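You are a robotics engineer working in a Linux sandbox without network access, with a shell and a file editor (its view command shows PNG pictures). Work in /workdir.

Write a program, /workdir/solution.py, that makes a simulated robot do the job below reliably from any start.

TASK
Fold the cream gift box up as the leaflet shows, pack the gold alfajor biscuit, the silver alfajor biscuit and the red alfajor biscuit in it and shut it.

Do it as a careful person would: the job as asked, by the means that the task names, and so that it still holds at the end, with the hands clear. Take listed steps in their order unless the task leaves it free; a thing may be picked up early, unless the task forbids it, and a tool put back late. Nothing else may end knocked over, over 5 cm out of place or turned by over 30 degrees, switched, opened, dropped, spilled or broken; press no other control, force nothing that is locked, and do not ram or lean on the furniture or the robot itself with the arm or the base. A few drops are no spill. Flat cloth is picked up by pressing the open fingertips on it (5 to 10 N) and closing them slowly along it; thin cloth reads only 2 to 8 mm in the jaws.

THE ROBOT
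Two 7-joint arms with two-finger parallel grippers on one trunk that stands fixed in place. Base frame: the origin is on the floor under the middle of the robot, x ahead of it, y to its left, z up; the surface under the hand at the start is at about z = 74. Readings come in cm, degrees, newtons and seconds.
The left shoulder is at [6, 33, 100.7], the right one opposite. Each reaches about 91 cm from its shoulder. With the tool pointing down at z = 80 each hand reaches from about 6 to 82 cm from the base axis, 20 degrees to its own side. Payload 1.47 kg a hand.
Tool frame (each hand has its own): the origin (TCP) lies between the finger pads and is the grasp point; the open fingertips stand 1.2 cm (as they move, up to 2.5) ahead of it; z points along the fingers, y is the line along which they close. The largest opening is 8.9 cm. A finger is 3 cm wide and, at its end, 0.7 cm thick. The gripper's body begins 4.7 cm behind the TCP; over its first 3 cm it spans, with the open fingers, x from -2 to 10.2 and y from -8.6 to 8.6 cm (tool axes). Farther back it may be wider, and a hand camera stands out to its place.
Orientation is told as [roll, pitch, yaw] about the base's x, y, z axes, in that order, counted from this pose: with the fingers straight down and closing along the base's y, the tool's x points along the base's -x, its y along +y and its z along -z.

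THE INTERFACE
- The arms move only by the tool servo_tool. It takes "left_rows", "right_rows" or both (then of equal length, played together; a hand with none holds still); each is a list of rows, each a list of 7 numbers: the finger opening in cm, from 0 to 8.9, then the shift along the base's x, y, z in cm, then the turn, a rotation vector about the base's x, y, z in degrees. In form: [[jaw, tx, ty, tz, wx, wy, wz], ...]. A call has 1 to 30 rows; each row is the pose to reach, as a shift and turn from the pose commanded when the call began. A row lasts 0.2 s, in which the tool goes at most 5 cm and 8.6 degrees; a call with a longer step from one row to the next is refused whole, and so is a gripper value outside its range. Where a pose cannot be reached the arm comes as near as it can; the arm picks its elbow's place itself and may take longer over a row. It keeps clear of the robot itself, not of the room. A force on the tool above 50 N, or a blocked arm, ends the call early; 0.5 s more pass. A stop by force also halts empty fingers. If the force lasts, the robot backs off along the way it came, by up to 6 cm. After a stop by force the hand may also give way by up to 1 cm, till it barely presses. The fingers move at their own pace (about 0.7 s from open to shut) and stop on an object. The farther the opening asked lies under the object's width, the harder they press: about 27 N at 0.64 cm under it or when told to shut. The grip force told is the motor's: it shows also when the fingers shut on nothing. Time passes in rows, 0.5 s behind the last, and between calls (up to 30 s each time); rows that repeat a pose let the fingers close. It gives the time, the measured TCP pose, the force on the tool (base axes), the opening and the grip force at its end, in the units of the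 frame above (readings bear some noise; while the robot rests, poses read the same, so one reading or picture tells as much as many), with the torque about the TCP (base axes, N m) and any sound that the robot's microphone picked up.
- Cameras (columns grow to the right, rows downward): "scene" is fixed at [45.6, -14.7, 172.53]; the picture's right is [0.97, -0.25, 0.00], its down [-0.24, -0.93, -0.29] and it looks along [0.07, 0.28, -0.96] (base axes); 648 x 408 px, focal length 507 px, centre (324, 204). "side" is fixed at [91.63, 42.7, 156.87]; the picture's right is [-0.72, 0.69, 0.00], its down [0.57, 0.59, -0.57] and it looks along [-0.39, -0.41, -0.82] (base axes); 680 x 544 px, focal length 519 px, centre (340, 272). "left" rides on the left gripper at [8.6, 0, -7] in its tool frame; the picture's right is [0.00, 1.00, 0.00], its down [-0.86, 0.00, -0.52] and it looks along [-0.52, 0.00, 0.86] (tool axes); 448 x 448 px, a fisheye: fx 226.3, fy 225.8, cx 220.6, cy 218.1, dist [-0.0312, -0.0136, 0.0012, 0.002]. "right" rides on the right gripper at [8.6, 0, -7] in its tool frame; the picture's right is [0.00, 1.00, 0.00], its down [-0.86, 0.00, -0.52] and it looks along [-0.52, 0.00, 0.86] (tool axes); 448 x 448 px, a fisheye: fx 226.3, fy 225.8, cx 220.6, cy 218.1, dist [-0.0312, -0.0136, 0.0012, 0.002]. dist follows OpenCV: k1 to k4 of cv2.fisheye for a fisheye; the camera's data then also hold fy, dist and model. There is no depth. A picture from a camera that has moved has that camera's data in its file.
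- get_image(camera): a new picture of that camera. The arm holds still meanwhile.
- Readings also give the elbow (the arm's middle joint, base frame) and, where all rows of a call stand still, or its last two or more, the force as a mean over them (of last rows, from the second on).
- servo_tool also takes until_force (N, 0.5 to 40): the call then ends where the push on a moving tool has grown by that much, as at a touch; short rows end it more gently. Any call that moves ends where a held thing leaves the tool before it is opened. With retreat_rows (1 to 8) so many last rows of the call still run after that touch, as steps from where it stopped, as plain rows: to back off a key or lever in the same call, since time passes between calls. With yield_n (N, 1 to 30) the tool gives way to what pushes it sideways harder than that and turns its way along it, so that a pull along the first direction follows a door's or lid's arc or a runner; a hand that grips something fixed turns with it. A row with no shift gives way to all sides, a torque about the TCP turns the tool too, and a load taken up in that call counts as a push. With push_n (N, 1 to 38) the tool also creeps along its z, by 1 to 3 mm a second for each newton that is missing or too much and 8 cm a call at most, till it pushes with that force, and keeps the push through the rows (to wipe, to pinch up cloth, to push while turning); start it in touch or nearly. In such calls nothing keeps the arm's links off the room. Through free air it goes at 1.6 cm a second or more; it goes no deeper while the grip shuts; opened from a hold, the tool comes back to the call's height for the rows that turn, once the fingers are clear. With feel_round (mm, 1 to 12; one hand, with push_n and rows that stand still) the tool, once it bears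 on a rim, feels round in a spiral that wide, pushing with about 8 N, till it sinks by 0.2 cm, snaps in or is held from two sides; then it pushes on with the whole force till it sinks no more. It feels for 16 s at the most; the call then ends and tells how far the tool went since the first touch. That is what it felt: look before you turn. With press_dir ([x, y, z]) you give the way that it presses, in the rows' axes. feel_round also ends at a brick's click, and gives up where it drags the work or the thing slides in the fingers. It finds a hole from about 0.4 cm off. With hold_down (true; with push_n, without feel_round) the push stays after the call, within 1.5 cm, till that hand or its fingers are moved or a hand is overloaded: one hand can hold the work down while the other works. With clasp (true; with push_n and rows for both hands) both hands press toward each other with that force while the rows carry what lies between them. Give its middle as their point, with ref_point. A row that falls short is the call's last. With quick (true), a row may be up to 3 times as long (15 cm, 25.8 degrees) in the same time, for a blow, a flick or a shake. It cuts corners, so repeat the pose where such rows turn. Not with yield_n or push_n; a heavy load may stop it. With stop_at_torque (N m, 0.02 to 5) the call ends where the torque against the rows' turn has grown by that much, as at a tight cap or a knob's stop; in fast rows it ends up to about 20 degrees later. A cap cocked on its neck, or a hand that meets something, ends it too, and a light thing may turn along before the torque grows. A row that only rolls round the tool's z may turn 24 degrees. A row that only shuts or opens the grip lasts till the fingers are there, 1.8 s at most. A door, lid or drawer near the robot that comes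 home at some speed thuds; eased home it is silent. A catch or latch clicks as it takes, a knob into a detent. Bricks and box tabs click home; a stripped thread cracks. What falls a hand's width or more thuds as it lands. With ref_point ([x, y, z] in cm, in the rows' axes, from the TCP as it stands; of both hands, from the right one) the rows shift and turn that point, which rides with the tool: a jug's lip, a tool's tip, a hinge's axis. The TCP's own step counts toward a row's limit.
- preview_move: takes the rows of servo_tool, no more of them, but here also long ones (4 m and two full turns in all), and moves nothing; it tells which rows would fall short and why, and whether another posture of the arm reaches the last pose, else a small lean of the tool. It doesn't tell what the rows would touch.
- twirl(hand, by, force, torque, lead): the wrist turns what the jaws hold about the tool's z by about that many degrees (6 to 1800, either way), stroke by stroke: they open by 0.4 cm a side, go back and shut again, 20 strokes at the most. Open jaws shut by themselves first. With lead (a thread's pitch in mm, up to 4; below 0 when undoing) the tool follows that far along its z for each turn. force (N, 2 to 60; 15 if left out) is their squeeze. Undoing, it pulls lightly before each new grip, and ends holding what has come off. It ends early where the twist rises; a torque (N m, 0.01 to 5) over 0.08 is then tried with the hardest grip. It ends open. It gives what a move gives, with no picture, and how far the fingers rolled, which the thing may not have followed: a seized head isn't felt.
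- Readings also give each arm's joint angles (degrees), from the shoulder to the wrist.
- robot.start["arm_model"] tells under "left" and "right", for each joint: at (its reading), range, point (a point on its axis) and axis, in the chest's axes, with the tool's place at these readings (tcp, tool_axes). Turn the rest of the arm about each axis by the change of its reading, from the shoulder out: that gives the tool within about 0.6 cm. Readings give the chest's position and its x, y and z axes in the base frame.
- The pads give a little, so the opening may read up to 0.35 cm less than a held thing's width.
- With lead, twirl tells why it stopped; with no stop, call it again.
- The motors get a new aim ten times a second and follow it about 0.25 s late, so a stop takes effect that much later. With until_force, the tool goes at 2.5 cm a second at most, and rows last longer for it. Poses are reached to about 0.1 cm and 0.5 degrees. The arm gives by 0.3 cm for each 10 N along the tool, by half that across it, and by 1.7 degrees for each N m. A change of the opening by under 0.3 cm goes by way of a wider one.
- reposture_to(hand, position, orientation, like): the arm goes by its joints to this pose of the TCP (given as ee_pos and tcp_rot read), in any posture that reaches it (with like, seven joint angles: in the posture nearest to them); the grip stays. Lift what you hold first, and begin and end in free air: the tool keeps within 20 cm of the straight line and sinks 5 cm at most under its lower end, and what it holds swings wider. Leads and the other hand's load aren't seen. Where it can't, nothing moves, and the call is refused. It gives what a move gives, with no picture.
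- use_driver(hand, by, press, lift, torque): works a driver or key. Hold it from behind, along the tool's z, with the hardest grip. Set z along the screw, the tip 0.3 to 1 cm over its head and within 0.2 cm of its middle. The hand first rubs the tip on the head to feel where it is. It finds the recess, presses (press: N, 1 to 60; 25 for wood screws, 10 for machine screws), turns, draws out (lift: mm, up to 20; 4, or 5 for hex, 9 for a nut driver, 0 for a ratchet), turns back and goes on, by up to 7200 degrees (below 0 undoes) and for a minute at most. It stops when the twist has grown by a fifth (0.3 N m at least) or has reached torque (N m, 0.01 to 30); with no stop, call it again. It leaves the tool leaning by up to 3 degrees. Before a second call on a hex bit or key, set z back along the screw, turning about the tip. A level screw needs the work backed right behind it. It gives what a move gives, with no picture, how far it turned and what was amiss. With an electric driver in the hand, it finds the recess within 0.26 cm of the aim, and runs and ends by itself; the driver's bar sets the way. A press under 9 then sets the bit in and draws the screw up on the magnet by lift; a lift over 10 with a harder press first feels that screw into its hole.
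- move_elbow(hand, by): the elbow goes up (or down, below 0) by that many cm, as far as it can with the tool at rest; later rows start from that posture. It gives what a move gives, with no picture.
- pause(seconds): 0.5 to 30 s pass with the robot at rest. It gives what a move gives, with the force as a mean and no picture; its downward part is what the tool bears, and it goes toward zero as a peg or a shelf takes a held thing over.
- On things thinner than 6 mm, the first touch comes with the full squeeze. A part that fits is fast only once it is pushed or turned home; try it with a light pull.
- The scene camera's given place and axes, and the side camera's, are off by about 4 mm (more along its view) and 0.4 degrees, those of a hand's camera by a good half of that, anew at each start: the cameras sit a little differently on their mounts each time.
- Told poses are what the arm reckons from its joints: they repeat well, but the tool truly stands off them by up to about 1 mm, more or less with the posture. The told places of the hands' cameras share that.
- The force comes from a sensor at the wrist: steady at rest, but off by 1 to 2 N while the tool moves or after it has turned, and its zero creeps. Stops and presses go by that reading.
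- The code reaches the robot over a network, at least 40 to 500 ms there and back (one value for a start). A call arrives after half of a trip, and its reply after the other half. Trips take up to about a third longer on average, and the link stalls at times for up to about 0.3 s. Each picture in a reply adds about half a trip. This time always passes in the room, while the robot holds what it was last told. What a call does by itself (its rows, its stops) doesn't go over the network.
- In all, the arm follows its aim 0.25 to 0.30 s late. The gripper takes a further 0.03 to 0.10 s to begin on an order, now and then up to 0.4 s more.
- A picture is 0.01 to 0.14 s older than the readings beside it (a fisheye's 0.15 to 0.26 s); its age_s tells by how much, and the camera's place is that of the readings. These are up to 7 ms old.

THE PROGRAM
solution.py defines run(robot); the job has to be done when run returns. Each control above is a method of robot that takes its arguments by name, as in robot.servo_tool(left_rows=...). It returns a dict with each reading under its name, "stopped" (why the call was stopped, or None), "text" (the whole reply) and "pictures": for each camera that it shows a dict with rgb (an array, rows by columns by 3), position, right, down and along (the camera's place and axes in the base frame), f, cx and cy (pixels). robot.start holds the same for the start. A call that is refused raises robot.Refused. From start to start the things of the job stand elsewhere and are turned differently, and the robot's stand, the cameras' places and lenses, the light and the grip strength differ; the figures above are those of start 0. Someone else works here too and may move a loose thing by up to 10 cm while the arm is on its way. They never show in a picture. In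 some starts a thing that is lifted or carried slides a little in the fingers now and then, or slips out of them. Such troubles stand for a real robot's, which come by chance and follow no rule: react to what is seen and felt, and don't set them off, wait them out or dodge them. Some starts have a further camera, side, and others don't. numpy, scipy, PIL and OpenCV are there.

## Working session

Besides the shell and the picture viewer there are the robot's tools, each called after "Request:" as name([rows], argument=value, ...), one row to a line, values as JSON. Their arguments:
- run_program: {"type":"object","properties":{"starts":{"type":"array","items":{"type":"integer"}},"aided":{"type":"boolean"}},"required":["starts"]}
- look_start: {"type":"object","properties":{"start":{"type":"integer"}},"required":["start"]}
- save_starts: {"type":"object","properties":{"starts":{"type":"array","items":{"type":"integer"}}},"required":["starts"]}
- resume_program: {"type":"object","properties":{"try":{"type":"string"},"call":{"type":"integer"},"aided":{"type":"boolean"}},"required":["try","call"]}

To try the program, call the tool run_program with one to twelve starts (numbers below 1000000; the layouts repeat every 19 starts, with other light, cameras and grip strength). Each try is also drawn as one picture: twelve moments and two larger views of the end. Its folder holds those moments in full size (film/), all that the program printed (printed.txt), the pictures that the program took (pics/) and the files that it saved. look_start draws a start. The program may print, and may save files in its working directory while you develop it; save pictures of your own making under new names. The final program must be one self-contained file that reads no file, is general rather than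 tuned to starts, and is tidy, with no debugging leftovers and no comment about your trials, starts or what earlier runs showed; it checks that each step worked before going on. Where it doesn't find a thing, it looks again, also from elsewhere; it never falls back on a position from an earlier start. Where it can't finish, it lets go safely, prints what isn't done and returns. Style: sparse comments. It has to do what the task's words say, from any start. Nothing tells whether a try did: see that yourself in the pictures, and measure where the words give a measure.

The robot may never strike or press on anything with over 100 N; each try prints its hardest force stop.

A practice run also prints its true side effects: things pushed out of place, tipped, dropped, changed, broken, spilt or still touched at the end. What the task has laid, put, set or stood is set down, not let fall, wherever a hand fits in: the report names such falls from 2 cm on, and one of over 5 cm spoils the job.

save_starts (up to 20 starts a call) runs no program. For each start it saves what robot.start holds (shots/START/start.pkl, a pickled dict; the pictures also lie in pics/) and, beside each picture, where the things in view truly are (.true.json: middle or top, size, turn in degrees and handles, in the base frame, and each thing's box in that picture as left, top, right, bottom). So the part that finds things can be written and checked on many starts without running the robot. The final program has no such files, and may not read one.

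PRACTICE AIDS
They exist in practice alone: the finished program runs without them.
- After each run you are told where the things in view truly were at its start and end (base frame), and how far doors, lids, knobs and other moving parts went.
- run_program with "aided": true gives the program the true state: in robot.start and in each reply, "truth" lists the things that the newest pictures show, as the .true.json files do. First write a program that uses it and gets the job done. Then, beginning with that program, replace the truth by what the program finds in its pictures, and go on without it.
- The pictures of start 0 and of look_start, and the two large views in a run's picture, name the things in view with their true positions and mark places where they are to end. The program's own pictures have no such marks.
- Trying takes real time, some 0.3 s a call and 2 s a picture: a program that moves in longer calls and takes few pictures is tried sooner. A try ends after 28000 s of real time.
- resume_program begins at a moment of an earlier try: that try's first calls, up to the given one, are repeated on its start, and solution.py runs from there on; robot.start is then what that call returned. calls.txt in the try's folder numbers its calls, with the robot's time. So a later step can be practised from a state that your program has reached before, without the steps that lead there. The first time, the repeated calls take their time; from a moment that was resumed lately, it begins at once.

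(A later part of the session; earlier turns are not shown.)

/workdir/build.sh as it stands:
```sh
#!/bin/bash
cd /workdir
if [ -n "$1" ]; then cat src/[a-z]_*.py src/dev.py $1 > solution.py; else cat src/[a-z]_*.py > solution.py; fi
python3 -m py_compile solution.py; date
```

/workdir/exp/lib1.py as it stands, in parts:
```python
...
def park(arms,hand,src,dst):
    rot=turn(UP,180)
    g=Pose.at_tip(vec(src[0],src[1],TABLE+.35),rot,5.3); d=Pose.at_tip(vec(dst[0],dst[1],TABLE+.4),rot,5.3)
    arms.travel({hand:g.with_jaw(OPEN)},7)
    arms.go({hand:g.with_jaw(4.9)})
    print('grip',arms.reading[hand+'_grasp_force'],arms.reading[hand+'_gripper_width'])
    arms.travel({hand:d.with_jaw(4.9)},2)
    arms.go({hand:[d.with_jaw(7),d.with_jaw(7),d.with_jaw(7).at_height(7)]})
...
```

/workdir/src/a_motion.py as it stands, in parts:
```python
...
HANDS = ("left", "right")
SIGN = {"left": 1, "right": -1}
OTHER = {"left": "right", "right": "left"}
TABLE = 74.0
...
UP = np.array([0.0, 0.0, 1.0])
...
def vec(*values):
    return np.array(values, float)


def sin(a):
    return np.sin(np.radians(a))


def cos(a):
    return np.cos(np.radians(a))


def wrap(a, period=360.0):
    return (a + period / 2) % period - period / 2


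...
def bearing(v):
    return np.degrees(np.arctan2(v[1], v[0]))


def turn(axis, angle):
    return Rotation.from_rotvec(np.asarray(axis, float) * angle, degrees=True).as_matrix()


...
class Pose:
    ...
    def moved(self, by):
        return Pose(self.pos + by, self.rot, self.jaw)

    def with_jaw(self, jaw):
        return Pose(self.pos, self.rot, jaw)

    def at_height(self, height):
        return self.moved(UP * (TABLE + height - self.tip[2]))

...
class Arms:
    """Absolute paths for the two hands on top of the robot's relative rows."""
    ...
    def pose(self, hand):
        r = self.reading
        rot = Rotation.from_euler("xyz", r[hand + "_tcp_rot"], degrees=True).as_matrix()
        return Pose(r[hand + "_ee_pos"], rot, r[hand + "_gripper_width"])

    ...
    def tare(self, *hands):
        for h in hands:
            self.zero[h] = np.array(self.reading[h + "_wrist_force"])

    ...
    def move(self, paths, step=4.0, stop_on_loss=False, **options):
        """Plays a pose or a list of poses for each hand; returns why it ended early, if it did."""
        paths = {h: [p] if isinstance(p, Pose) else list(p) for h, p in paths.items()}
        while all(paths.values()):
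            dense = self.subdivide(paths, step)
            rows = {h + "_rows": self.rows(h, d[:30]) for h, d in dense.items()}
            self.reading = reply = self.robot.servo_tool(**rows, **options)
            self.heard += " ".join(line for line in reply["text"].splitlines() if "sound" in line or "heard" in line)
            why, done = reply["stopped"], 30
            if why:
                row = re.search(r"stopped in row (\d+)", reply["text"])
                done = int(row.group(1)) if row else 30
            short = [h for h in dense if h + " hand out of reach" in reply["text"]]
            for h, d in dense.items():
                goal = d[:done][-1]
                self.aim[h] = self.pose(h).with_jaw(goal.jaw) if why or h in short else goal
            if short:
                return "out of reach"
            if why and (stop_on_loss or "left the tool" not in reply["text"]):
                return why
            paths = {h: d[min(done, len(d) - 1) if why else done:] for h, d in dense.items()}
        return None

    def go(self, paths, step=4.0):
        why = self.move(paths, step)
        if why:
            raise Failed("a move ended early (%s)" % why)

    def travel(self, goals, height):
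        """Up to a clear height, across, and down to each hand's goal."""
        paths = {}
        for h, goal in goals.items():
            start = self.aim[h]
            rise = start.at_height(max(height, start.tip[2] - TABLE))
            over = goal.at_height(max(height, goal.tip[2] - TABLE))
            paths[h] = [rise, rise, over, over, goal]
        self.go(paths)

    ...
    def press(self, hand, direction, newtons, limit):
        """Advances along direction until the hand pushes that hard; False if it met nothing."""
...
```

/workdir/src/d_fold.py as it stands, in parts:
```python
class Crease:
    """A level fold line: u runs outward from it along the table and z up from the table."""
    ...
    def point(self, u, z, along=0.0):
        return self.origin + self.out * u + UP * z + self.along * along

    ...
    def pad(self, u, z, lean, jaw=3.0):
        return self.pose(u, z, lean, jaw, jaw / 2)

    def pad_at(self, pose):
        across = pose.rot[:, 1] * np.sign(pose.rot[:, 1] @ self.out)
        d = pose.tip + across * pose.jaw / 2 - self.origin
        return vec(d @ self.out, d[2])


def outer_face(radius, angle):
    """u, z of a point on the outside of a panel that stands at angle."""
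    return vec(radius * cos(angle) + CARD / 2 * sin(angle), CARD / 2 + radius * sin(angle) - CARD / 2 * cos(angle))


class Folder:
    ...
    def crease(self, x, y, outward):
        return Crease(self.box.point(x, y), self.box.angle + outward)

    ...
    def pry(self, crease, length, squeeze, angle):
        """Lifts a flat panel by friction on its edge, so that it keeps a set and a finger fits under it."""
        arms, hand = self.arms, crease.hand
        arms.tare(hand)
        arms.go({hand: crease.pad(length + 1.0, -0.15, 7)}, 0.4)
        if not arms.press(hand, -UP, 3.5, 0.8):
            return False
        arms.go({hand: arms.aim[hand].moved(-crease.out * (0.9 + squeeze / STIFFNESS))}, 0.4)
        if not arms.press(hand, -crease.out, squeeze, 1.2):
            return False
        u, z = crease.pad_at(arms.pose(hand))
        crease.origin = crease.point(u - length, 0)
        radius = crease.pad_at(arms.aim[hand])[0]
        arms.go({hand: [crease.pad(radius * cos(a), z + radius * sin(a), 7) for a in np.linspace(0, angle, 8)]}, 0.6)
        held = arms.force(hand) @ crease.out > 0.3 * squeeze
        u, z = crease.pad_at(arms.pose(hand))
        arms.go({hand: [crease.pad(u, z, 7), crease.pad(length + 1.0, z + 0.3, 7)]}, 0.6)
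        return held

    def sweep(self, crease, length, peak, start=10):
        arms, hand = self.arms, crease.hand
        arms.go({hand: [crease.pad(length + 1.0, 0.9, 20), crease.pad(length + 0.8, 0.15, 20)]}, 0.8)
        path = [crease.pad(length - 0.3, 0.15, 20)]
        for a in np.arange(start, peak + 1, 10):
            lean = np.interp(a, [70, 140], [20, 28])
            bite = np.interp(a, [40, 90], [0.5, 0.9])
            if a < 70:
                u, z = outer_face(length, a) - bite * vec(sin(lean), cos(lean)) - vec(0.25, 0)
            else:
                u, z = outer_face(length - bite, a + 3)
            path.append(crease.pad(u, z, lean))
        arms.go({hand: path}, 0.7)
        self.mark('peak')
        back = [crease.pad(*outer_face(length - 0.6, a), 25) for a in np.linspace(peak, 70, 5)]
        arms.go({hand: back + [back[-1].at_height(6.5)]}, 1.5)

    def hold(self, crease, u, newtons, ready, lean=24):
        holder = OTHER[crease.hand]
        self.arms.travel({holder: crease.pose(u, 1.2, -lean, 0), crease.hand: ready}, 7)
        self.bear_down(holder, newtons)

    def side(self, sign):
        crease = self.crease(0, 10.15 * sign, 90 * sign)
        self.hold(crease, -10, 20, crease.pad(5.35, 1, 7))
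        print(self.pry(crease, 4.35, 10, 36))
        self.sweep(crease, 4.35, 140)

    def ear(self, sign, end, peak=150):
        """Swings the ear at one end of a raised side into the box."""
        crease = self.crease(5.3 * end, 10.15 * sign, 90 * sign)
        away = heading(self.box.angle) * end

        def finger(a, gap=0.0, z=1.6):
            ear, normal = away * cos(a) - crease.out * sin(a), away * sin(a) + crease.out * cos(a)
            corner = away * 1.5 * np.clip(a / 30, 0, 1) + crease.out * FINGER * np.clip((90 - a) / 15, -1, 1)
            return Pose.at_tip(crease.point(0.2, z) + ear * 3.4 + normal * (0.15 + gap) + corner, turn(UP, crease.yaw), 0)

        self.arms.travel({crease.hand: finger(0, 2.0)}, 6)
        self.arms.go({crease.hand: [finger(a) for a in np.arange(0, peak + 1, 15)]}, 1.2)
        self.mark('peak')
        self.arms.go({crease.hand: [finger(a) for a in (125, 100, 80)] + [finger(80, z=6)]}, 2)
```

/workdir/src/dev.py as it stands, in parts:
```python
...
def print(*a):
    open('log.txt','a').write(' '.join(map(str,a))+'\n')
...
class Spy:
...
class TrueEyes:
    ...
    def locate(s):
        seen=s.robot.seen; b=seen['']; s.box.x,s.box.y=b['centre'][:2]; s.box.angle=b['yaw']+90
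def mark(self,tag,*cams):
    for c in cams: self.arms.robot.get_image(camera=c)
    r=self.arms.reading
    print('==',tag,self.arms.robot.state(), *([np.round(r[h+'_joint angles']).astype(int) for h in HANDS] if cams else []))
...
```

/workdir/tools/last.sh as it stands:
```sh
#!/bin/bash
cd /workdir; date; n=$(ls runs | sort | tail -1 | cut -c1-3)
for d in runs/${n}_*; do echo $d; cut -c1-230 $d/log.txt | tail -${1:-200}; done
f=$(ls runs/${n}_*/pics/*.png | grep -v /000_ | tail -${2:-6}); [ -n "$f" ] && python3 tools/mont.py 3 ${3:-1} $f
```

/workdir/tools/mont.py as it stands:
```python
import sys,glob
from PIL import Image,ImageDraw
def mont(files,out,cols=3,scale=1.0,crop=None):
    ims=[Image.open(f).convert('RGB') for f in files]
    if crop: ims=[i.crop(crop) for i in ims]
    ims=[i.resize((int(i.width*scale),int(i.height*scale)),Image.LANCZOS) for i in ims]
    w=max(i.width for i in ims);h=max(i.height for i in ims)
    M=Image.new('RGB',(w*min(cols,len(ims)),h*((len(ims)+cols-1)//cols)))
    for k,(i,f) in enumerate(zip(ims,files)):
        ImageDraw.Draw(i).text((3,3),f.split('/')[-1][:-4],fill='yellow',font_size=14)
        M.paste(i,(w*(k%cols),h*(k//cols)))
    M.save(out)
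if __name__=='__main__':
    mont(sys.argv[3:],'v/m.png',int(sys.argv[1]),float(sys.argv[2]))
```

```bash
cd /workdir && tools/last.sh 70 1 1 | cut -c1-90
```

```text
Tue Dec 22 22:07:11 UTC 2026
runs/013_start0
1 51s __init__ Fl(-0 4 5) Fr(-6 -2 22) box[57.3, 4.1, 74.1] -2/0 LBE=-7 LFE=-7 LS=138
2 54s rel L(57.6 14.4 3.79 w3.0) Fr(-6 -2 22) LS=76
first 76.2
3 56s push L(57.5 10.5 3.10 w3.0) Fl(-3 7 7) Fr(-6 -2 21) LBE=-5 LFE=-5 LS=138
4 58s rel L(57.6 14.5 3.84 w3.0) Fr(-6 -2 22) LS=79
 78.6
5 61s push L(57.4 10.4 3.08 w3.0) Fl(-3 7 7) Fr(-6 -2 21) LBE=-6 LFE=-6 LS=138
6 64s rel L(57.6 14.4 3.84 w3.0) Fr(-6 -2 22) LS=80
 80.1
7 66s push L(57.4 10.5 3.05 w3.0) Fl(-4 8 7) Fr(-5 -2 21) LBE=-6 LFE=-6 LS=138
8 68s rel L(57.6 14.4 3.77 w3.0) Fl(1 1 1) Fr(-6 -2 22) LS=81
 81.0
9 71s push L(57.5 10.5 3.10 w3.0) Fl(-3 6 7) Fr(-5 -2 21) box[57.4, 4.1, 74.1] -2/0 LBE=-5
10 77s run Fl(-2 6 5) Fr(-5 -2 21) LBE=-11 LFE=-11 LS=140
11 80s rel L(57.6 14.4 3.77 w3.0) Fr(-5 -2 21) LS=83
 82.9
12 82s push L(57.5 10.5 3.11 w3.0) Fl(-2 6 6) Fr(-5 -2 21) LBE=-5 LFE=-5 LS=138
13 93s run Fl(-2 6 5) Fr(-4 -2 20) LBE=-11 LFE=-11 LS=140
14 96s rel L(57.6 14.4 3.81 w3.0) Fr(-4 -2 20) LS=83
 83.2
15 98s push L(57.5 10.4 3.11 w3.0) Fl(-3 7 7) Fr(-4 -2 20) LBE=-6 LFE=-6 LS=138
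16 129s run Fl(-1 5 5) Fr(-3 -2 20) box[57.5, 4.1, 74.1] -3/0 LBE=-11 LFE=-11 LS=140
17 131s rel L(57.6 14.4 3.81 w3.0) Fr(-3 -2 20) LS=83
 83.2
18 134s push L(57.5 10.4 3.07 w3.0) Fl(-3 7 7) Fr(-3 -2 20) LBE=-5 LFE=-5 LS=138
19 165s run Fl(-1 5 5) Fr(-2 -2 20) box[57.5, 4.0, 74.1] -3/0 LBE=-11 LFE=-11 LS=140
20 196s run Fl(-0 5 5) Fr(-2 -2 20)
21 198s rel L(57.6 14.4 3.78 w3.0) Fl(1 1 0) Fr(-3 -2 20) LS=83
 83.3
22 200s run L(57.6 13.2 4.07 w3.0) Fl(1 1 0) Fr(-2 -2 20) LS=84
84.4 [0.7, 1.0, 0.3]
23 202s run L(57.5 12.7 4.12 w3.0) Fl(1 2 1) Fr(-2 -2 20) LS=93
93.0 [1.4, 1.6, 0.7]
24 204s run L(57.5 12.0 4.01 w3.0) Fl(1 2 0) Fr(-2 -2 20) LS=104
104.4 [0.6, 1.7, 0.3]
25 206s run L(57.5 11.5 3.82 w3.0) Fl(2 2 1) Fr(-2 -2 20) LS=115
114.9 [1.7, 2.1, 0.7]
26 207s run L(57.5 11.0 3.55 w3.0) Fl(2 2 1) Fr(-2 -2 20) LS=125
125.0 [2.4, 2.5, 1.1]
27 209s run L(57.4 10.5 3.22 w3.0) Fl(0 3 3) Fr(-2 -2 20) LS=135
134.6 [0.4, 2.9, 2.8]
28 210s run L(57.4 10.4 3.06 w3.0) Fl(-2 5 7) Fr(-2 -1 20) LBE=-7 LFE=-7 LS=138
138.1 [-1.8, 4.9, 6.7]
29 212s run L(57.4 10.5 3.19 w3.0) Fl(1 3 1) Fr(-2 -2 20) LBE=-3 LFE=-3 LS=135
135.1 [1.0, 2.6, 1.4]
30 214s run L(57.5 11.0 3.57 w3.0) Fl(1 1 2) Fr(-2 -2 20) LS=125
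124.7 [0.7, 1.3, 1.6]
31 215s run L(57.5 11.5 3.81 w3.0) Fl(1 1 1) Fr(-2 -2 20) LS=114
114.5 [1.3, 1.4, 0.9]
32 217s run L(57.5 12.1 3.95 w3.0) Fl(1 1 1) Fr(-2 -2 20) LS=104
104.4 [0.9, 1.4, 0.7]
33 219s run L(57.5 12.6 4.07 w3.0) Fl(0 1 0) Fr(-2 -2 20) LS=95
94.6 [0.5, 1.1, 0.2]ls: cannot access 'runs/013_*/pics/*.png': No such file or directory
```

```bash
cd /workdir
python3 - <<'E'
import re
s=open('src/d_fold.py').read()
s=s.replace("""        self.mark('peak')
        back =""","""        arms.wait(8)
        back =""")
s=s.replace("""        self.mark('peak')
        self.arms.go""","""        self.arms.wait(3)
        self.arms.go""")
s=s.replace("""        held = arms.force""","""        arms.wait(2)
        held = arms.force""")
s=s.replace("finger(0, 2.0)","finger(0, 2.5)")
open('src/d_fold.py','w').write(s)
s=open('src/a_motion.py').read()
s=s.replace("""    def travel(""","""    def wait(self, seconds):
        self.reading = self.robot.pause(seconds=seconds)

    def travel(""")
open('src/a_motion.py','w').write(s)
E
cat >> exp/lib1.py <<'E'
HOME={h:Pose(vec(50,24*SIGN[h],94),turn(UP,180),3) for h in HANDS}
def carry(self,c,pivot,goal,by,u=0,w=0):
    arms,h=self.arms,c.hand
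    arms.travel({h:c.pose(u+.2,1.8,0,3.5),OTHER[h]:HOME[OTHER[h]]},7)
    p=c.pose(u,1.8,0,w)
    arms.go({h:[p.with_jaw(3.5),p,p,p]})
    o=self.box.point(*pivot)
    arms.go({h:[Pose(o+(goal-o)*t+turn(UP,by*t)@(p.pos-o),turn(UP,by*t)@p.rot,w) for t in np.linspace(0,1,20)]},1.5)
    a=arms.aim[h].with_jaw(3.5)
    arms.go({h:[a,a,a.at_height(7)]},2)
Folder.carry=carry
def chain(r,fw,k,off=0):
    d=lambda a:vec(cos(a),sin(a))
    return vec(0,.15)+4.3*d(fw)+.69*d(fw+k/2)+r*d(fw+k)+off*d(fw+k-90)
def roll_pose(c,fw,k,r=2.8,gap=0):
    phi=fw+k; lean=np.interp(phi,[195,255],[35,0])
    u,z=chain(r,fw,k,.15+gap+max(0,.7*sin(180-lean-phi)))
    w=4.4 if phi<180 else (.15-u)/cos(lean)
    return c.pose(u,z,lean,w,-w/2)
E
cat exp/lib1.py > exp/e10.py; cat >> exp/e10.py <<'E'
def run(robot):
    robot=Spy(robot); arms=Arms(robot); eyes=TrueEyes(robot); f=Folder(arms,eyes); box=eyes.box
    park(arms,'right',(53.8,-16.1),(55,-32))
    eyes.locate(); f.side(1)
    eyes.locate(); f.side(-1)
    eyes.locate(); f.ear(-1,-1); f.ear(-1,1)
    c=f.crease(0,10.15,90); f.hold(c,-11,12,c.pose(3,7,0,0))
    eyes.locate(); f.ear(1,-1); f.ear(1,1)
    eyes.locate(); f.carry(f.crease(0,10.15,90),(4.3,0),vec(57,2,TABLE),90-wrap(box.angle))
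    arms.travel(HOME,7)
    eyes.locate(); f.mark('turned','scene')
    c=f.crease(-5.65,0,180); h=c.hand; L=9.15
    f.hold(c,-8,20,c.pad(L+1,1,7),38)
    print(f.pry(c,L,8,42))
    f.mark('pried')
    arms.go({h:[c.pad(L+1,.9,20),c.pad(L+.8,.15,20)]},.8)
    path=[c.pad(L-.3,.15,20)]
    for a in np.arange(10,91,10):
        bite=np.interp(a,[40,80],[.5,2.86]); lean=np.interp(a,[60,90],[20,0])
        u,z=outer_face(L,a)-bite*vec(sin(lean),cos(lean))-vec(.25,0)*(a<70)
        path.append(c.pad(u,z,lean))
    arms.go({h:path[:5]},1); arms.go({h:path[5:]},1); f.mark('90')
    P=lambda fw,k,w=0:c.pose(*chain(1.3,fw,k),90-fw-k,w)
    arms.go({h:[P(85,5)]*4},.4)
    for fw,k in((65,30),(45,55),(25,80),(10,100)): arms.go({h:P(fw,k)},.5)
    arms.wait(7); f.mark('kinked','right','left')
    arms.go({h:[P(30,75),P(50,50)]},.5)
    a=arms.aim[h].with_jaw(4.4); arms.go({h:[a,a,a]})
    arms.go({h:[a.at_height(10)]})
    f.mark('up','right','side')
E
./build.sh exp/e10.py
```

```text
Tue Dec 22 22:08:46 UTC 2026
```

Request:
resume_program(try="009_start0", call=11, aided=true)

```text
start 0: the program ran to its end; ended at 253 s after 81 calls; force stops 0; side effects: gift is still touched; picture: runs/014_start0/film.png
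truly, at the start (base frame, cm): cream gift box middle [57.4, 5.3, 74.1], turned -94.0 degrees; alfajor biscuit middle [76.2, 24.5, 74.9], turned 19.0 degrees; cream gift box inside top [57.5, 5.3, 74.3], turned -94.0 degrees; alfajor biscuit middle [53.8, -16.1, 74.9], turned -102.0 degrees; alfajor biscuit middle [45.9, 28.4, 74.9], turned 66.0 degrees; cream gift box right front ear middle [48.4, -6.3, 74.1], turned to -0.0 degrees (shut 90.0, open 0.0); cream gift box left front ear middle [50.3, 18.2, 74.1], turned to -0.0 degrees (shut 90.0, open 0.0); cream gift box right side middle [56.4, -7.0, 74.1], turned to 0.0 degrees (shut 90.0, open 0.0); cream gift box left side middle [58.3, 17.6, 74.1], turned to 0.0 degrees (shut 90.0, open 0.0); cream gift box wall top middle [47.1, 6.1, 74.1], turned to -0.0 degrees (shut 90.0, open 0.0); cream gift box inner wall middle [44.7, 6.3, 74.1], turned to -0.0 degrees (shut 90.0, open 0.0); cream gift box front wall middle [49.6, 5.9, 74.1], turned to -0.0 degrees (shut 90.0, open 0.0); cream gift box right back ear middle [64.1, -7.5, 74.1], turned to 0.0 degrees (shut 90.0, open 0.0); cream gift box left back ear middle [66.1, 17.0, 74.1], turned to 0.0 degrees (shut 90.0, open 0.0); cream gift box back wall middle [65.2, 4.7, 74.1], turned to -0.0 degrees (shut 90.0, open 0.0); cream gift box right lid wing middle [71.8, -7.1, 74.1], turned to 0.0 degrees (shut 90.0, open 0.0)
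truly, at the end (base frame, cm): cream gift box middle [57.1, -2.4, 74.1], turned 0.0 degrees; alfajor biscuit middle [76.2, 24.5, 74.9], turned 19.0 degrees; cream gift box inside top [57.1, -2.2, 74.3], turned 0.0 degrees; alfajor biscuit middle [55.0, -32.0, 74.9], turned -102.0 degrees; alfajor biscuit middle [45.9, 28.4, 74.9], turned 66.0 degrees; cream gift box back wall middle [57.1, 5.5, 74.1], turned to 0.2 degrees (shut 90.0, open 0.0); cream gift box inner wall middle [57.1, -12.0, 79.4], turned to 45.1 degrees (shut 90.0, open 0.0); cream gift box left back ear middle [49.1, 3.1, 76.6], turned to 87.7 degrees (shut 90.0, open 0.0); cream gift box right back ear middle [65.4, 3.1, 76.8], turned to 86.0 degrees (shut 90.0, open 0.0); cream gift box wall top middle [57.1, -11.6, 77.1], turned to 1.2 degrees (shut 90.0, open 0.0); cream gift box front wall middle [57.1, -9.7, 75.5], turned to 39.3 degrees (shut 90.0, open 0.0); cream gift box left side middle [46.6, -2.3, 76.3], turned to 81.3 degrees (shut 90.0, open 0.0); cream gift box lid middle [57.2, 12.8, 74.2], turned to -0.1 degrees (shut 90.0, open 0.0); cream gift box right side middle [67.8, -2.4, 76.3], turned to 76.1 degrees (shut 90.0, open 0.0); cream gift box left front ear middle [49.3, -7.8, 76.7], turned to 85.9 degrees (shut 90.0, open 0.0); cream gift box right front ear middle [65.1, -7.9, 76.9], turned to 85.3 degrees (shut 90.0, open 0.0)
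truly, parts that move: cream gift box right front ear turns from 90 (shut) to 0 (open) degrees: -0 at the start, -4.1 to 147.8 on the way, 85.3 at the end; cream gift box left front ear turns from 90 (shut) to 0 (open) degrees: -0 at the start, -6 to 148.9 on the way, 85.9 at the end; cream gift box right side turns from 90 (shut) to 0 (open) degrees: 0 at the start, 0 to 136.3 on the way, 76.1 at the end; cream gift box left side turns from 90 (shut) to 0 (open) degrees: 0 at the start, 0 to 137.3 on the way, 81.3 at the end; cream gift box wall top turns from 90 (shut) to 0 (open) degrees: -0 at the start, -0.9 to 14.1 on the way, 1.2 at the end; cream gift box inner wall turns from 90 (shut) to 0 (open) degrees: -0 at the start, -0.6 to 86.6 on the way, 45.1 at the end; cream gift box front wall turns from 90 (shut) to 0 (open) degrees: -0 at the start, -0 to 86.5 on the way, 39.3 at the end; cream gift box right back ear turns from 90 (shut) to 0 (open) degrees: 0 at the start, -4.1 to 148.6 on the way, 86 at the end
```

```bash
cd /workdir && tools/last.sh 45 6 .8 | cut -c1-170
```

```text
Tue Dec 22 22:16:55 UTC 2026
runs/014_start0
38 141s ear Fl(1 2 17) R(64.6 -3.8 5.94 w0.0) Fr(-1 -0 -0) RBE=86
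39 145s hold L(57.8 17.2 7.07 w0.0) Fl(1 1 0) R(57.2 3.2 1.19 w0.0) Fr(-2 0 -1) box[57.1, 4.1, 74.1] -2/0
40 147s bear_down Fl(1 1 0) R(57.3 3.2 0.31 w0.0) Fr(-6 -1 13)
41 150s ear L(48.8 18.2 1.55 w0.0) Fl(1 1 0) Fr(-6 -1 13)
42 154s ear L(53.4 12.1 1.62 w0.0) Fr(-2 -2 12) box[57.4, 3.8, 74.1] -1/0 LFE=148 LS=77
43 158s wait Fl(1 1 1) Fr(-2 -2 11) box[57.4, 3.9, 74.1] -1/0 LFE=149 LS=75
44 160s ear L(49.8 11.9 6.00 w0.0) Fr(-2 -2 12) LFE=86
45 163s ear L(66.2 17.6 1.65 w0.0) Fl(1 1 1) Fr(-2 -2 11)
46 167s ear L(61.3 11.8 1.61 w0.0) Fr(-2 -2 11) LBE=151
47 171s wait Fr(-2 -2 11) LBE=152 LS=74
48 174s ear L(64.8 11.4 6.01 w0.0) Fl(1 1 1) Fr(-2 -1 11) LBE=88
49 178s carry L(57.5 14.3 1.85 w3.5) Fl(1 1 0) R(50.0 -24.0 17.49 w3.0) Fr(-1 0 -0) box[57.2, 3.8, 74.2] -1/0
50 180s carry L(57.5 14.2 1.88 w0.3) Fl(1 1 2) Fr(-2 0 -0) box[57.3, 4.0, 74.1] -1/0 LS=90
51 185s carry L(46.8 -2.2 1.87 w0.3) Fl(-0 3 5) Fr(-1 0 -1) box[57.0, -2.4, 74.1] 90/0
52 188s carry L(46.8 -2.3 7.01 w3.5) Fr(-2 0 -1) LS=82
53 192s run L(49.9 24.1 17.55 w3.0) Fl(1 1 0) R(50.0 -24.0 17.48 w3.0) Fr(-1 -0 -0)
== turned  box[57.0, -2.4, 74.1] 90/0 LBE=88 LFE=86 LS=82 RFE=85 [ 81  -6 -68 124  -7  59  17] [ 45  -3 -33 124  -2  58  13]
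55 197s hold L(57.0 0.0 1.16 w0.0) R(57.0 -16.7 1.17 w3.0) Fr(-2 0 -0) RBE=86 RS=76
56 199s bear_down L(57.0 -0.0 0.44 w0.0) Fl(-6 3 27) Fr(-2 0 -1)
57 200s press L(57.0 -0.0 0.45 w0.0) Fl(-0 1 17) Fr(-1 0 -1)
58 202s press L(57.0 -0.0 0.44 w0.0) Fl(-4 3 23) Fr(-2 0 -1)
59 203s press L(57.0 -0.0 0.45 w0.0) Fl(-2 1 19) Fr(-1 0 -1)
60 205s pry Fl(-1 1 18) R(57.0 -16.7 0.23 w3.0) Fr(-2 -0 3)
61 207s pry Fl(-1 1 18) R(57.0 -15.5 0.22 w3.1) Fr(-2 -6 4)
62 208s press Fl(-1 1 18) R(57.0 -15.5 0.21 w3.2) Fr(-3 -8 5)
63 212s pry Fl(-1 2 18) R(57.0 -13.2 5.88 w3.1) Fr(-2 -6 2) box[57.1, -2.4, 74.1] 90/0 FW=28 IW=11 WT=12
64 215s wait Fl(-1 2 18) Fr(-2 -6 2) box[57.1, -2.3, 74.1] 90/0
65 218s pry Fl(-1 2 18) R(56.9 -16.6 6.20 w3.0) Fr(-2 0 -0) FW=10
True
== pried  box[57.1, -2.3, 74.1] 90/0 FW=10 LBE=88 LFE=86 LS=82 RBE=86 RFE=85 RS=76
66 220s run Fl(-1 2 18) R(56.9 -16.4 0.70 w3.0) Fr(-2 0 0) FW=9
67 223s run Fl(-1 2 18) R(56.9 -13.2 5.97 w3.0) Fr(-2 -1 -2) FW=35 IW=6 WT=7
68 226s run Fl(-1 2 18) R(57.0 -6.7 6.58 w3.1) Fr(-1 -2 1) FW=86 IW=4 LFE=89 LS=81 RFE=88 WT=5
== 90  box[57.1, -2.3, 74.1] 90/0 FW=86 IW=4 LBE=88 LFE=89 LS=81 RBE=86 RFE=88 RS=76 WT=5
69 229s run Fl(-0 2 18) R(57.0 -8.4 6.41 w0.3) Fr(-2 -2 1) FW=85 IW=2 LFE=88 WT=3
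70 231s run Fl(-0 2 18) R(57.0 -9.5 6.13 w0.3) Fr(-2 2 1) FW=69 IW=13 LFE=86 RFE=85 WT=12
71 232s run Fl(-0 2 18) R(56.9 -10.9 5.35 w0.3) Fr(-2 1 4) box[57.1, -2.4, 74.1] 90/0 FW=50 IW=34 WT=14
72 234s run Fl(0 2 18) R(57.0 -11.9 4.06 w0.3) Fr(-3 -0 4) FW=30 IW=61 WT=13
73 236s run Fl(0 1 17) R(57.0 -12.3 2.82 w0.3) Fr(-4 -2 5) FW=16 IW=83 WT=12
74 244s wait Fl(0 1 18) Fr(-3 -2 4) FW=15 IW=87 WT=8
== kinked  box[57.1, -2.3, 74.1] 90/0 FW=15 IW=87 LBE=88 LFE=86 LS=81 RBE=86 RFE=85 RS=76 WT=8 [ 51  42 -34 106  84  55 -36] [ 58  42 -35  97   6  57  25]
77 248s run Fl(0 2 17) R(57.0 -10.7 5.45 w0.3) Fr(2 -1 -0) box[57.1, -2.3, 74.1] 90/0 FW=54 IW=45
78 250s run Fl(-0 2 17) R(57.0 -10.6 5.46 w4.4) Fr(-1 -0 -1) FW=39
79 251s run Fl(1 1 16) R(56.9 -10.7 9.97 w4.4) Fr(-2 -0 -1)
== up  box[57.1, -2.4, 74.1] 90/0 FW=39 IW=45 LBE=88 LFE=86 LS=81 RBE=86 RFE=85 RS=76 [ 51  42 -34 106  84  55 -36] [ 57  31 -35  99   9  60  20]
```

View /workdir/v/m.png

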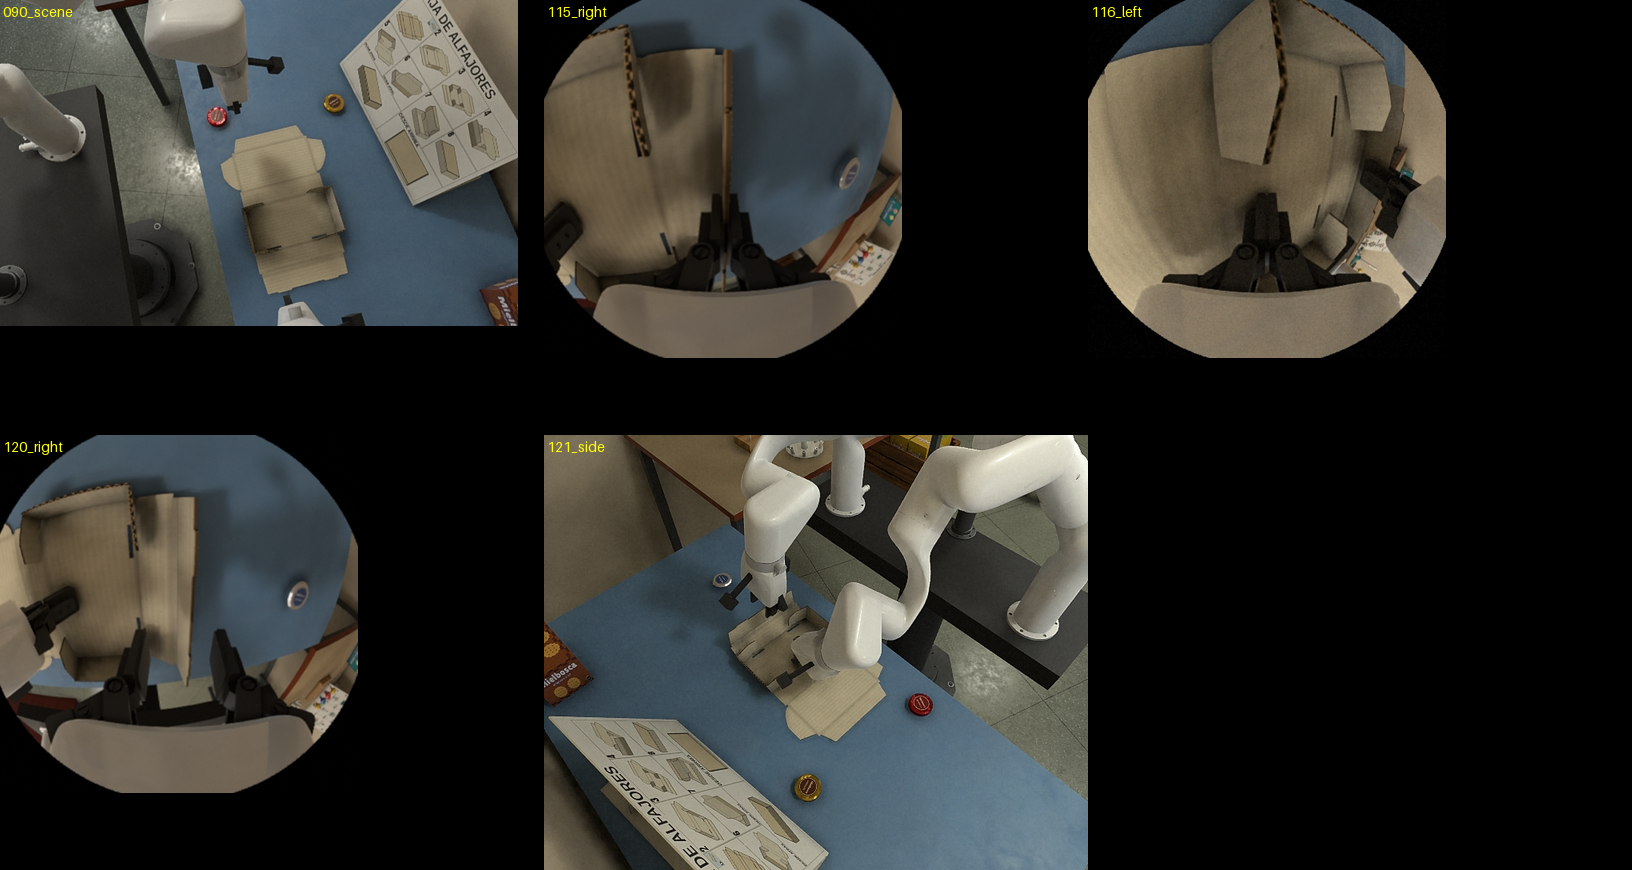

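```bash
cd /workdir
cat exp/lib1.py > exp/e11.py; cat >> exp/e11.py <<'E'
def run(robot):
    robot=Spy(robot); arms=Arms(robot); eyes=TrueEyes(robot); f=Folder(arms,eyes); box=eyes.box
    t=f.crease(-9.95,0,180); h=t.hand; L=4.85
    f.hold(t,-12.3,22,t.pad(L+1,1,7),38)
    arms.tare(h)
    arms.go({h:t.pad(L+1,-.15,7)},.4); arms.press(h,-UP,3.5,.8)
    arms.go({h:arms.aim[h].moved(-t.out*1.8)},.4); arms.press(h,-t.out,10,1.2)
    u,z=t.pad_at(arms.pose(h)); print('edge',u,z); t.origin=t.point(u-L,0); R=t.pad_at(arms.aim[h])[0]
    c=Crease(t.point(-4.3,0),bearing(t.out))
    for aa in((0,10,20,30),(40,50)): arms.go({h:[t.pad(R*cos(a),z+R*sin(a),7) for a in aa]},.6)
    for a,b in((62,1.3),(75,2.0),(88,2.7)):
        l=np.interp(a,[50,88],[7,0]); arms.go({h:t.pad(*(outer_face(L,a)-b*vec(sin(l),cos(l))),l)},.5)
    P=lambda fw,k,w=0:c.pose(*chain(1.3,fw,k),90-fw-k,w)
    arms.go({h:[P(5,85)]*4},.4); f.mark('pinched','right')
    arms.go({h:P(5,87).moved(c.out*.6)},.5)
    arms.go({h:P(5,110).moved(c.out*.6)},.3)
    arms.wait(7); f.mark('kinked','right')
    arms.go({h:[P(5,108),P(30,82),P(55,55)]},.5)
    a=arms.aim[h].with_jaw(5); arms.go({h:[a,a,a]})
    Q=lambda fw:c.pad(*(outer_face(4.3,fw)-vec(0,.6)),8,5)
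    arms.go({h:[Q(a) for a in (35,50,65,80,90)]},.6); arms.wait(5); f.mark('wall','right')
    arms.go({h:[Q(a) for a in (75,60,45)]+[Q(40).at_height(10)]},1)
    f.mark('up')
    arms.travel({h:roll_pose(c,40,50,gap=1)},9)
    for fw,k in((52,52),(68,62),(80,76),(86,92),(90,110),(90,130),(90,150),(90,165),(90,180)):
        arms.go({h:roll_pose(c,fw,k)},.4)
        if k in(92,150,180): f.mark(k,'right')
    a=arms.aim[h].with_jaw(4); arms.go({h:[a,a,a]}); arms.go({h:a.at_height(9)}); f.mark('end','right','left')
E
./build.sh exp/e11.py; sed -n 63,67p runs/014_start0/calls.txt
```

```text
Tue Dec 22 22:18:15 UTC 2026
63 187.5 s servo_tool
64 192.2 s servo_tool
65 192.7 s get_image
66 196.6 s servo_tool
67 198.9 s servo_tool
```

Request:
resume_program(try="014_start0", call=64, aided=true)

```text
start 0: the program ran to its end; ended at 282 s after 43 calls; force stops 0; side effects: gift is still touched; picture: runs/015_start0/film.png
truly, at the start (base frame, cm): cream gift box middle [57.4, 5.3, 74.1], turned -94.0 degrees; alfajor biscuit middle [76.2, 24.5, 74.9], turned 19.0 degrees; cream gift box inside top [57.5, 5.3, 74.3], turned -94.0 degrees; alfajor biscuit middle [53.8, -16.1, 74.9], turned -102.0 degrees; alfajor biscuit middle [45.9, 28.4, 74.9], turned 66.0 degrees; cream gift box right front ear middle [48.4, -6.3, 74.1], turned to -0.0 degrees (shut 90.0, open 0.0); cream gift box left front ear middle [50.3, 18.2, 74.1], turned to -0.0 degrees (shut 90.0, open 0.0); cream gift box right side middle [56.4, -7.0, 74.1], turned to 0.0 degrees (shut 90.0, open 0.0); cream gift box left side middle [58.3, 17.6, 74.1], turned to 0.0 degrees (shut 90.0, open 0.0); cream gift box wall top middle [47.1, 6.1, 74.1], turned to -0.0 degrees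 (shut 90.0, open 0.0); cream gift box inner wall middle [44.7, 6.3, 74.1], turned to -0.0 degrees (shut 90.0, open 0.0); cream gift box front wall middle [49.6, 5.9, 74.1], turned to -0.0 degrees (shut 90.0, open 0.0); cream gift box right back ear middle [64.1, -7.5, 74.1], turned to 0.0 degrees (shut 90.0, open 0.0); cream gift box left back ear middle [66.1, 17.0, 74.1], turned to 0.0 degrees (shut 90.0, open 0.0); cream gift box back wall middle [65.2, 4.7, 74.1], turned to -0.0 degrees (shut 90.0, open 0.0); cream gift box right lid wing middle [71.8, -7.1, 74.1], turned to 0.0 degrees (shut 90.0, open 0.0)
truly, at the end (base frame, cm): cream gift box middle [57.4, -1.7, 74.1], turned 0.0 degrees; alfajor biscuit middle [76.2, 24.5, 74.9], turned 19.0 degrees; cream gift box inside top [57.4, -1.5, 74.3], turned 0.0 degrees; alfajor biscuit middle [55.0, -32.0, 74.9], turned -102.0 degrees; alfajor biscuit middle [45.9, 28.4, 74.9], turned 66.0 degrees; cream gift box back wall middle [57.4, 6.1, 74.2], turned to 0.0 degrees (shut 90.0, open 0.0); cream gift box left back ear middle [49.4, 3.7, 76.6], turned to 87.7 degrees (shut 90.0, open 0.0); cream gift box right back ear middle [65.7, 3.8, 76.8], turned to 86.0 degrees (shut 90.0, open 0.0); cream gift box left side middle [47.0, -1.7, 76.3], turned to 81.5 degrees (shut 90.0, open 0.0); cream gift box right side middle [68.1, -1.7, 76.3], turned to 76.1 degrees (shut 90.0, open 0.0); cream gift box lid middle [57.4, 13.4, 74.2], turned to -0.1 degrees (shut 90.0, open 0.0); cream gift box front wall middle [57.5, -9.5, 74.2], turned to 0.0 degrees (shut 90.0, open 0.0); cream gift box left front ear middle [49.7, -7.2, 76.7], turned to 85.7 degrees (shut 90.0, open 0.0); cream gift box right front ear middle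 [65.5, -7.3, 76.9], turned to 84.6 degrees (shut 90.0, open 0.0); cream gift box inner wall middle [57.5, -14.2, 75.3], turned to 18.8 degrees (shut 90.0, open 0.0); cream gift box wall top middle [57.5, -12.0, 74.2], turned to 10.5 degrees (shut 90.0, open 0.0)
truly, parts that move: cream gift box right front ear turns from 90 (shut) to 0 (open) degrees: -0 at the start, -4.1 to 147.8 on the way, 84.6 at the end; cream gift box left front ear turns from 90 (shut) to 0 (open) degrees: -0 at the start, -6 to 148.9 on the way, 85.7 at the end; cream gift box right side turns from 90 (shut) to 0 (open) degrees: 0 at the start, 0 to 136.3 on the way, 76.1 at the end; cream gift box left side turns from 90 (shut) to 0 (open) degrees: 0 at the start, 0 to 137.3 on the way, 81.5 at the end; cream gift box wall top turns from 90 (shut) to 0 (open) degrees: -0 at the start, -0 to 26.3 on the way, 10.5 at the end; cream gift box inner wall turns from 90 (shut) to 0 (open) degrees: -0 at the start, -0 to 41.7 on the way, 18.8 at the end; cream gift box front wall turns from 90 (shut) to 0 (open) degrees: -0 at the start, -0.4 to 6.7 on the way, 0 at the end; cream gift box right back ear turns from 90 (shut) to 0 (open) degrees: 0 at the start, -4.1 to 148.6 on the way, 86 at the end
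```

```bash
cd /workdir && tools/last.sh 60 9 .8 | cut -c1-170
```

```text
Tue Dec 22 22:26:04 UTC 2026
runs/015_start0
1 194s __init__ Fl(1 1 0) Fr(-2 0 -0) box[57.0, -2.4, 74.1] 90/0 LBE=88 LFE=86 LS=82 RFE=85
2 197s hold L(57.0 -0.1 1.17 w0.0) R(57.0 -16.8 1.16 w3.0) Fr(-2 0 -1) RBE=86 RS=76
3 200s bear_down L(57.0 -0.1 0.43 w0.0) Fl(-8 4 31) Fr(-2 0 -0)
4 201s press L(57.1 -0.1 0.44 w0.0) Fl(-2 1 19) Fr(-2 0 -0) box[57.1, -2.4, 74.1] 90/0
5 202s press L(57.1 -0.1 0.44 w0.0) Fl(-4 2 24) Fr(-2 -0 -0)
6 204s run Fl(-4 2 24) R(57.0 -16.8 0.22 w3.0) Fr(-3 -0 3)
7 206s run Fl(-4 2 23) R(57.1 -15.5 0.21 w3.2) Fr(-3 -7 5)
8 208s press Fl(-4 3 24) R(57.1 -15.5 0.20 w3.2) Fr(-5 -10 6)
edge 4.744272873696355 0.031092817737189193
9 210s run Fl(-3 3 23) R(57.1 -15.1 2.16 w3.2) Fr(-2 -10 1) FW=6 IW=7 WT=7
10 212s run Fl(-2 4 23) R(57.1 -14.4 3.24 w3.3) Fr(-3 -13 3) box[57.2, -2.2, 74.1] 90/0 FW=7 IW=14 WT=14
11 213s run Fl(-2 5 24) R(57.2 -14.3 3.30 w3.3) Fr(-2 -14 4) FW=6 WT=16
12 215s run Fl(-1 6 23) R(57.2 -13.5 3.48 w3.3) Fr(-4 -17 12) box[57.2, -2.0, 74.1] 90/0 IW=25 WT=26
13 217s run Fl(-0 10 23) R(57.5 -12.9 3.33 w3.4) Fr(-6 -23 20) box[57.4, -1.6, 74.1] 90/0 IW=27 WT=24
14 220s run Fl(-0 10 23) R(57.5 -14.3 3.49 w0.1) Fr(-6 -21 22) box[57.4, -1.5, 74.1] 90/0 IW=42 WT=15
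== pinched  box[57.4, -1.5, 74.1] 90/0 IW=42 LBE=88 LFE=86 LS=82 RBE=86 RFE=85 RS=76 WT=15 [ 51  43 -35 106  84  55 -36] [ 49  32 -32 108  21  46   7]
16 222s run Fl(-0 10 23) R(57.5 -14.6 3.32 w0.1) Fr(-2 -17 17) IW=39 WT=13
17 224s run Fl(-0 1 3) R(56.6 -12.4 1.93 w0.0) box[57.4, -1.7, 74.1] 90/0 IW=19 WT=11
   ! ['stopped in row 6 (right hand): the held thing left the tool; the commanded pose is now the measured one']
18 226s run Fl(-0 1 3) R(57.1 -12.6 2.39 w0.0) Fr(-1 -0 -0)
19 234s wait Fl(0 1 3) Fr(-1 -0 -0)
== kinked  box[57.4, -1.7, 74.1] 90/0 IW=19 LBE=88 LFE=86 LS=82 RBE=86 RFE=85 RS=76 WT=11 [ 51  42 -34 106  83  55 -36] [ 61  46 -38  94   6  60  26]
21 238s run Fl(0 1 3) R(57.1 -10.1 5.63 w0.0)
22 240s run Fl(0 1 4) R(57.1 -10.0 5.78 w5.0)
23 244s run Fl(0 0 3) R(57.0 -5.6 4.24 w5.0) Fr(-1 -0 -0)
24 250s wait Fl(0 0 4) Fr(-1 -0 -1)
== wall  box[57.4, -1.7, 74.1] 90/0 IW=19 LBE=88 LFE=86 LS=82 RBE=86 RFE=85 RS=76 WT=11 [ 51  42 -34 106  83  55 -36] [ 47  32 -24 104  28  46   7]
26 254s run Fl(0 0 4) R(57.0 -8.9 10.01 w5.0) Fr(-2 0 -1)
== up  box[57.4, -1.7, 74.1] 90/0 IW=19 LBE=88 LFE=86 LS=82 RBE=86 RFE=85 RS=76 WT=11
27 257s run Fl(-1 1 4) R(57.1 -15.0 5.19 w4.4) Fr(-2 0 -1)
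28 259s run Fl(0 0 4) R(57.0 -12.5 5.89 w4.4) Fr(-2 0 -1) WT=10
29 262s run Fl(0 0 4) R(57.0 -9.7 5.99 w4.4) Fr(-2 0 -0)
30 264s run Fl(0 0 4) R(57.0 -7.6 5.05 w4.4) Fr(-2 0 -1)
31 266s run Fl(0 0 4) R(57.1 -6.7 3.98 w4.4) Fr(-2 0 -1)
== 92  box[57.4, -1.7, 74.1] 90/0 IW=19 LBE=88 LFE=86 LS=82 RBE=86 RFE=85 RS=76 WT=10 [ 51  42 -34 106  83  55 -36] [ 31  30 -16 111  62  48 -29]
33 268s run Fl(0 0 3) R(57.0 -6.4 3.05 w4.1) Fr(-2 0 -1)
34 270s run Fl(0 0 4) R(57.0 -6.6 2.54 w3.2) Fr(-2 0 -1)
35 272s run Fl(0 0 4) R(57.1 -7.0 2.18 w2.4) Fr(-1 -0 -1)
== 150  box[57.4, -1.7, 74.1] 90/0 IW=19 LBE=88 LFE=86 LS=82 RBE=86 RFE=85 RS=76 WT=10 [ 51  42 -34 106  83  55 -36] [ 49  34 -27 106  34  44   2]
37 274s run Fl(0 0 4) R(57.1 -7.3 1.99 w1.7) Fr(-1 -0 -0)
38 275s run Fl(0 1 4) R(57.1 -7.6 1.74 w1.0) Fr(-1 -0 -0)
== 180  box[57.4, -1.7, 74.1] 90/0 IW=19 LBE=88 LFE=86 LS=82 RBE=86 RFE=85 RS=76 WT=10 [ 51  42 -34 106  83  55 -36] [ 55  38 -32 103  27  47   9]
40 278s run Fl(0 0 4) R(57.1 -7.6 1.82 w4.0) Fr(-1 -0 -1)
41 280s run Fl(0 1 4) R(57.0 -7.6 9.12 w4.0)
== end  box[57.4, -1.7, 74.1] 90/0 IW=19 LBE=88 LFE=86 LS=82 RBE=86 RFE=85 RS=76 WT=10 [ 51  42 -34 106  83  55 -36] [ 57  30 -35 101  21  55  13]
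```

View /workdir/v/m.png

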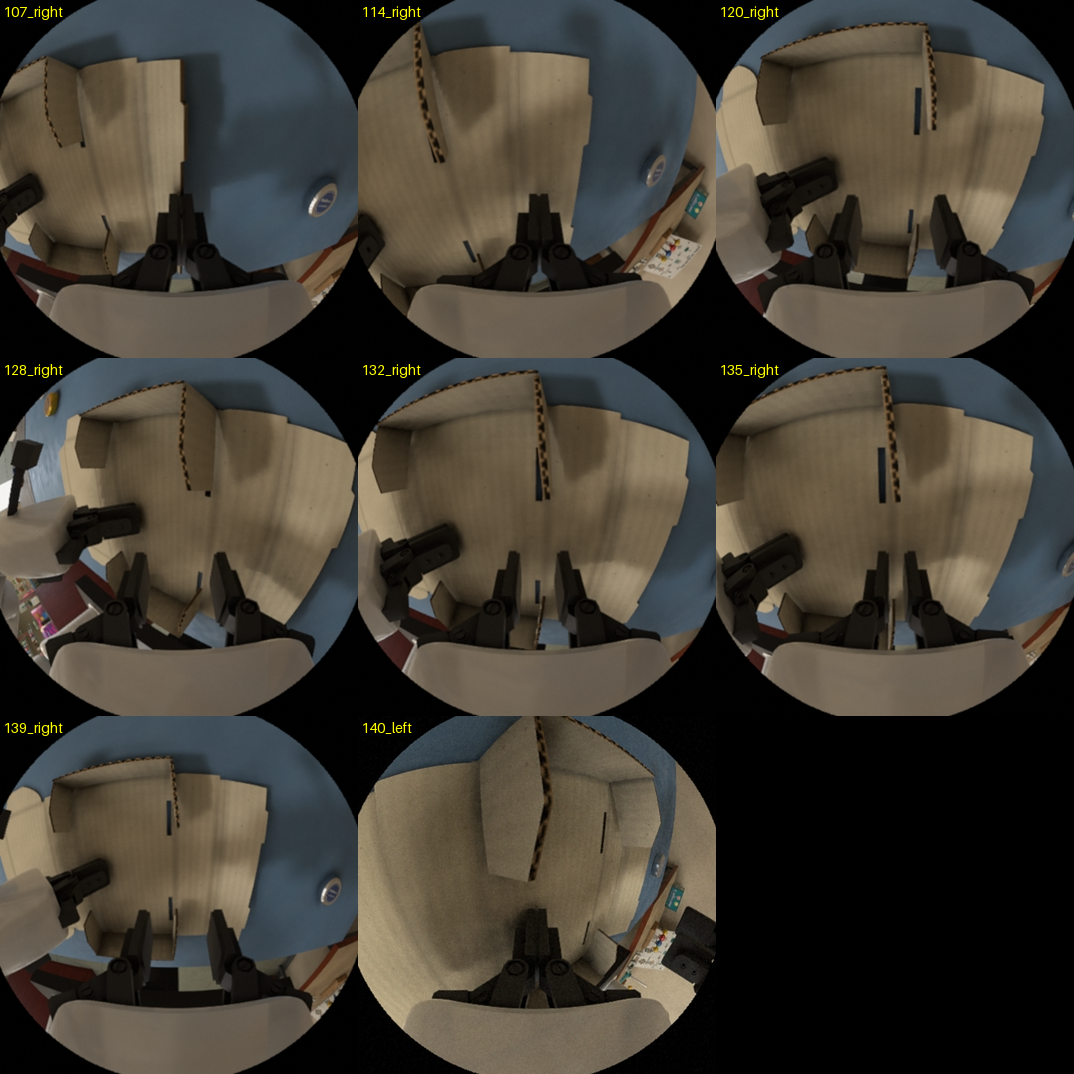

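```bash
cd /workdir
python3 - <<'E'
s=open('src/a_motion.py').read()
old=s[s.index("            short = [h for h in dense"):s.index("        return None\n")]
new='''            short = [h for h in dense if h + " hand out of reach" in reply["text"]]
            for h, d in dense.items():
                self.aim[h] = d[:done][-1]
            wanted = dict(self.aim)
            for h in HANDS if why else short:
                self.aim[h] = self.pose(h).with_jaw(wanted[h].jaw)
            if short:
                return "out of reach"
            if why and (stop_on_loss or "left the tool" not in reply["text"]):
                return why
            paths = {h: d[done:] for h, d in dense.items()}
            if why:  # a stop also lets off a hand that was pressing
                paths = {h: paths.get(h) or [wanted[h]] for h in HANDS}
'''
s=s.replace(old,new)
open('src/a_motion.py','w').write(s)
E
cat exp/lib1.py > exp/e12.py; cat >> exp/e12.py <<'E'
def run(robot):
    robot=Spy(robot); arms=Arms(robot); eyes=TrueEyes(robot); f=Folder(arms,eyes); box=eyes.box
    c=f.crease(-5.65,0,180); h=c.hand
    arms.travel({h:roll_pose(c,35,45,gap=1)},9)
    for fw,k in((52,52),(68,62),(80,76),(86,92),(90,110),(90,130),(90,150),(90,165),(90,180)):
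        arms.go({h:roll_pose(c,fw,k)},.4)
        if k in(92,130,150,180): f.mark(k,'right')
    a=arms.aim[h].with_jaw(4); arms.go({h:[a,a,a]}); arms.go({h:a.at_height(9)}); f.mark('end','right','left')
E
./build.sh exp/e12.py; tail -4 runs/014_start0/calls.txt
```

```text
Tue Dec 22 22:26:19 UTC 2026
89 249.9 s servo_tool
90 251.4 s servo_tool
91 251.9 s get_image
92 252.6 s get_image
```

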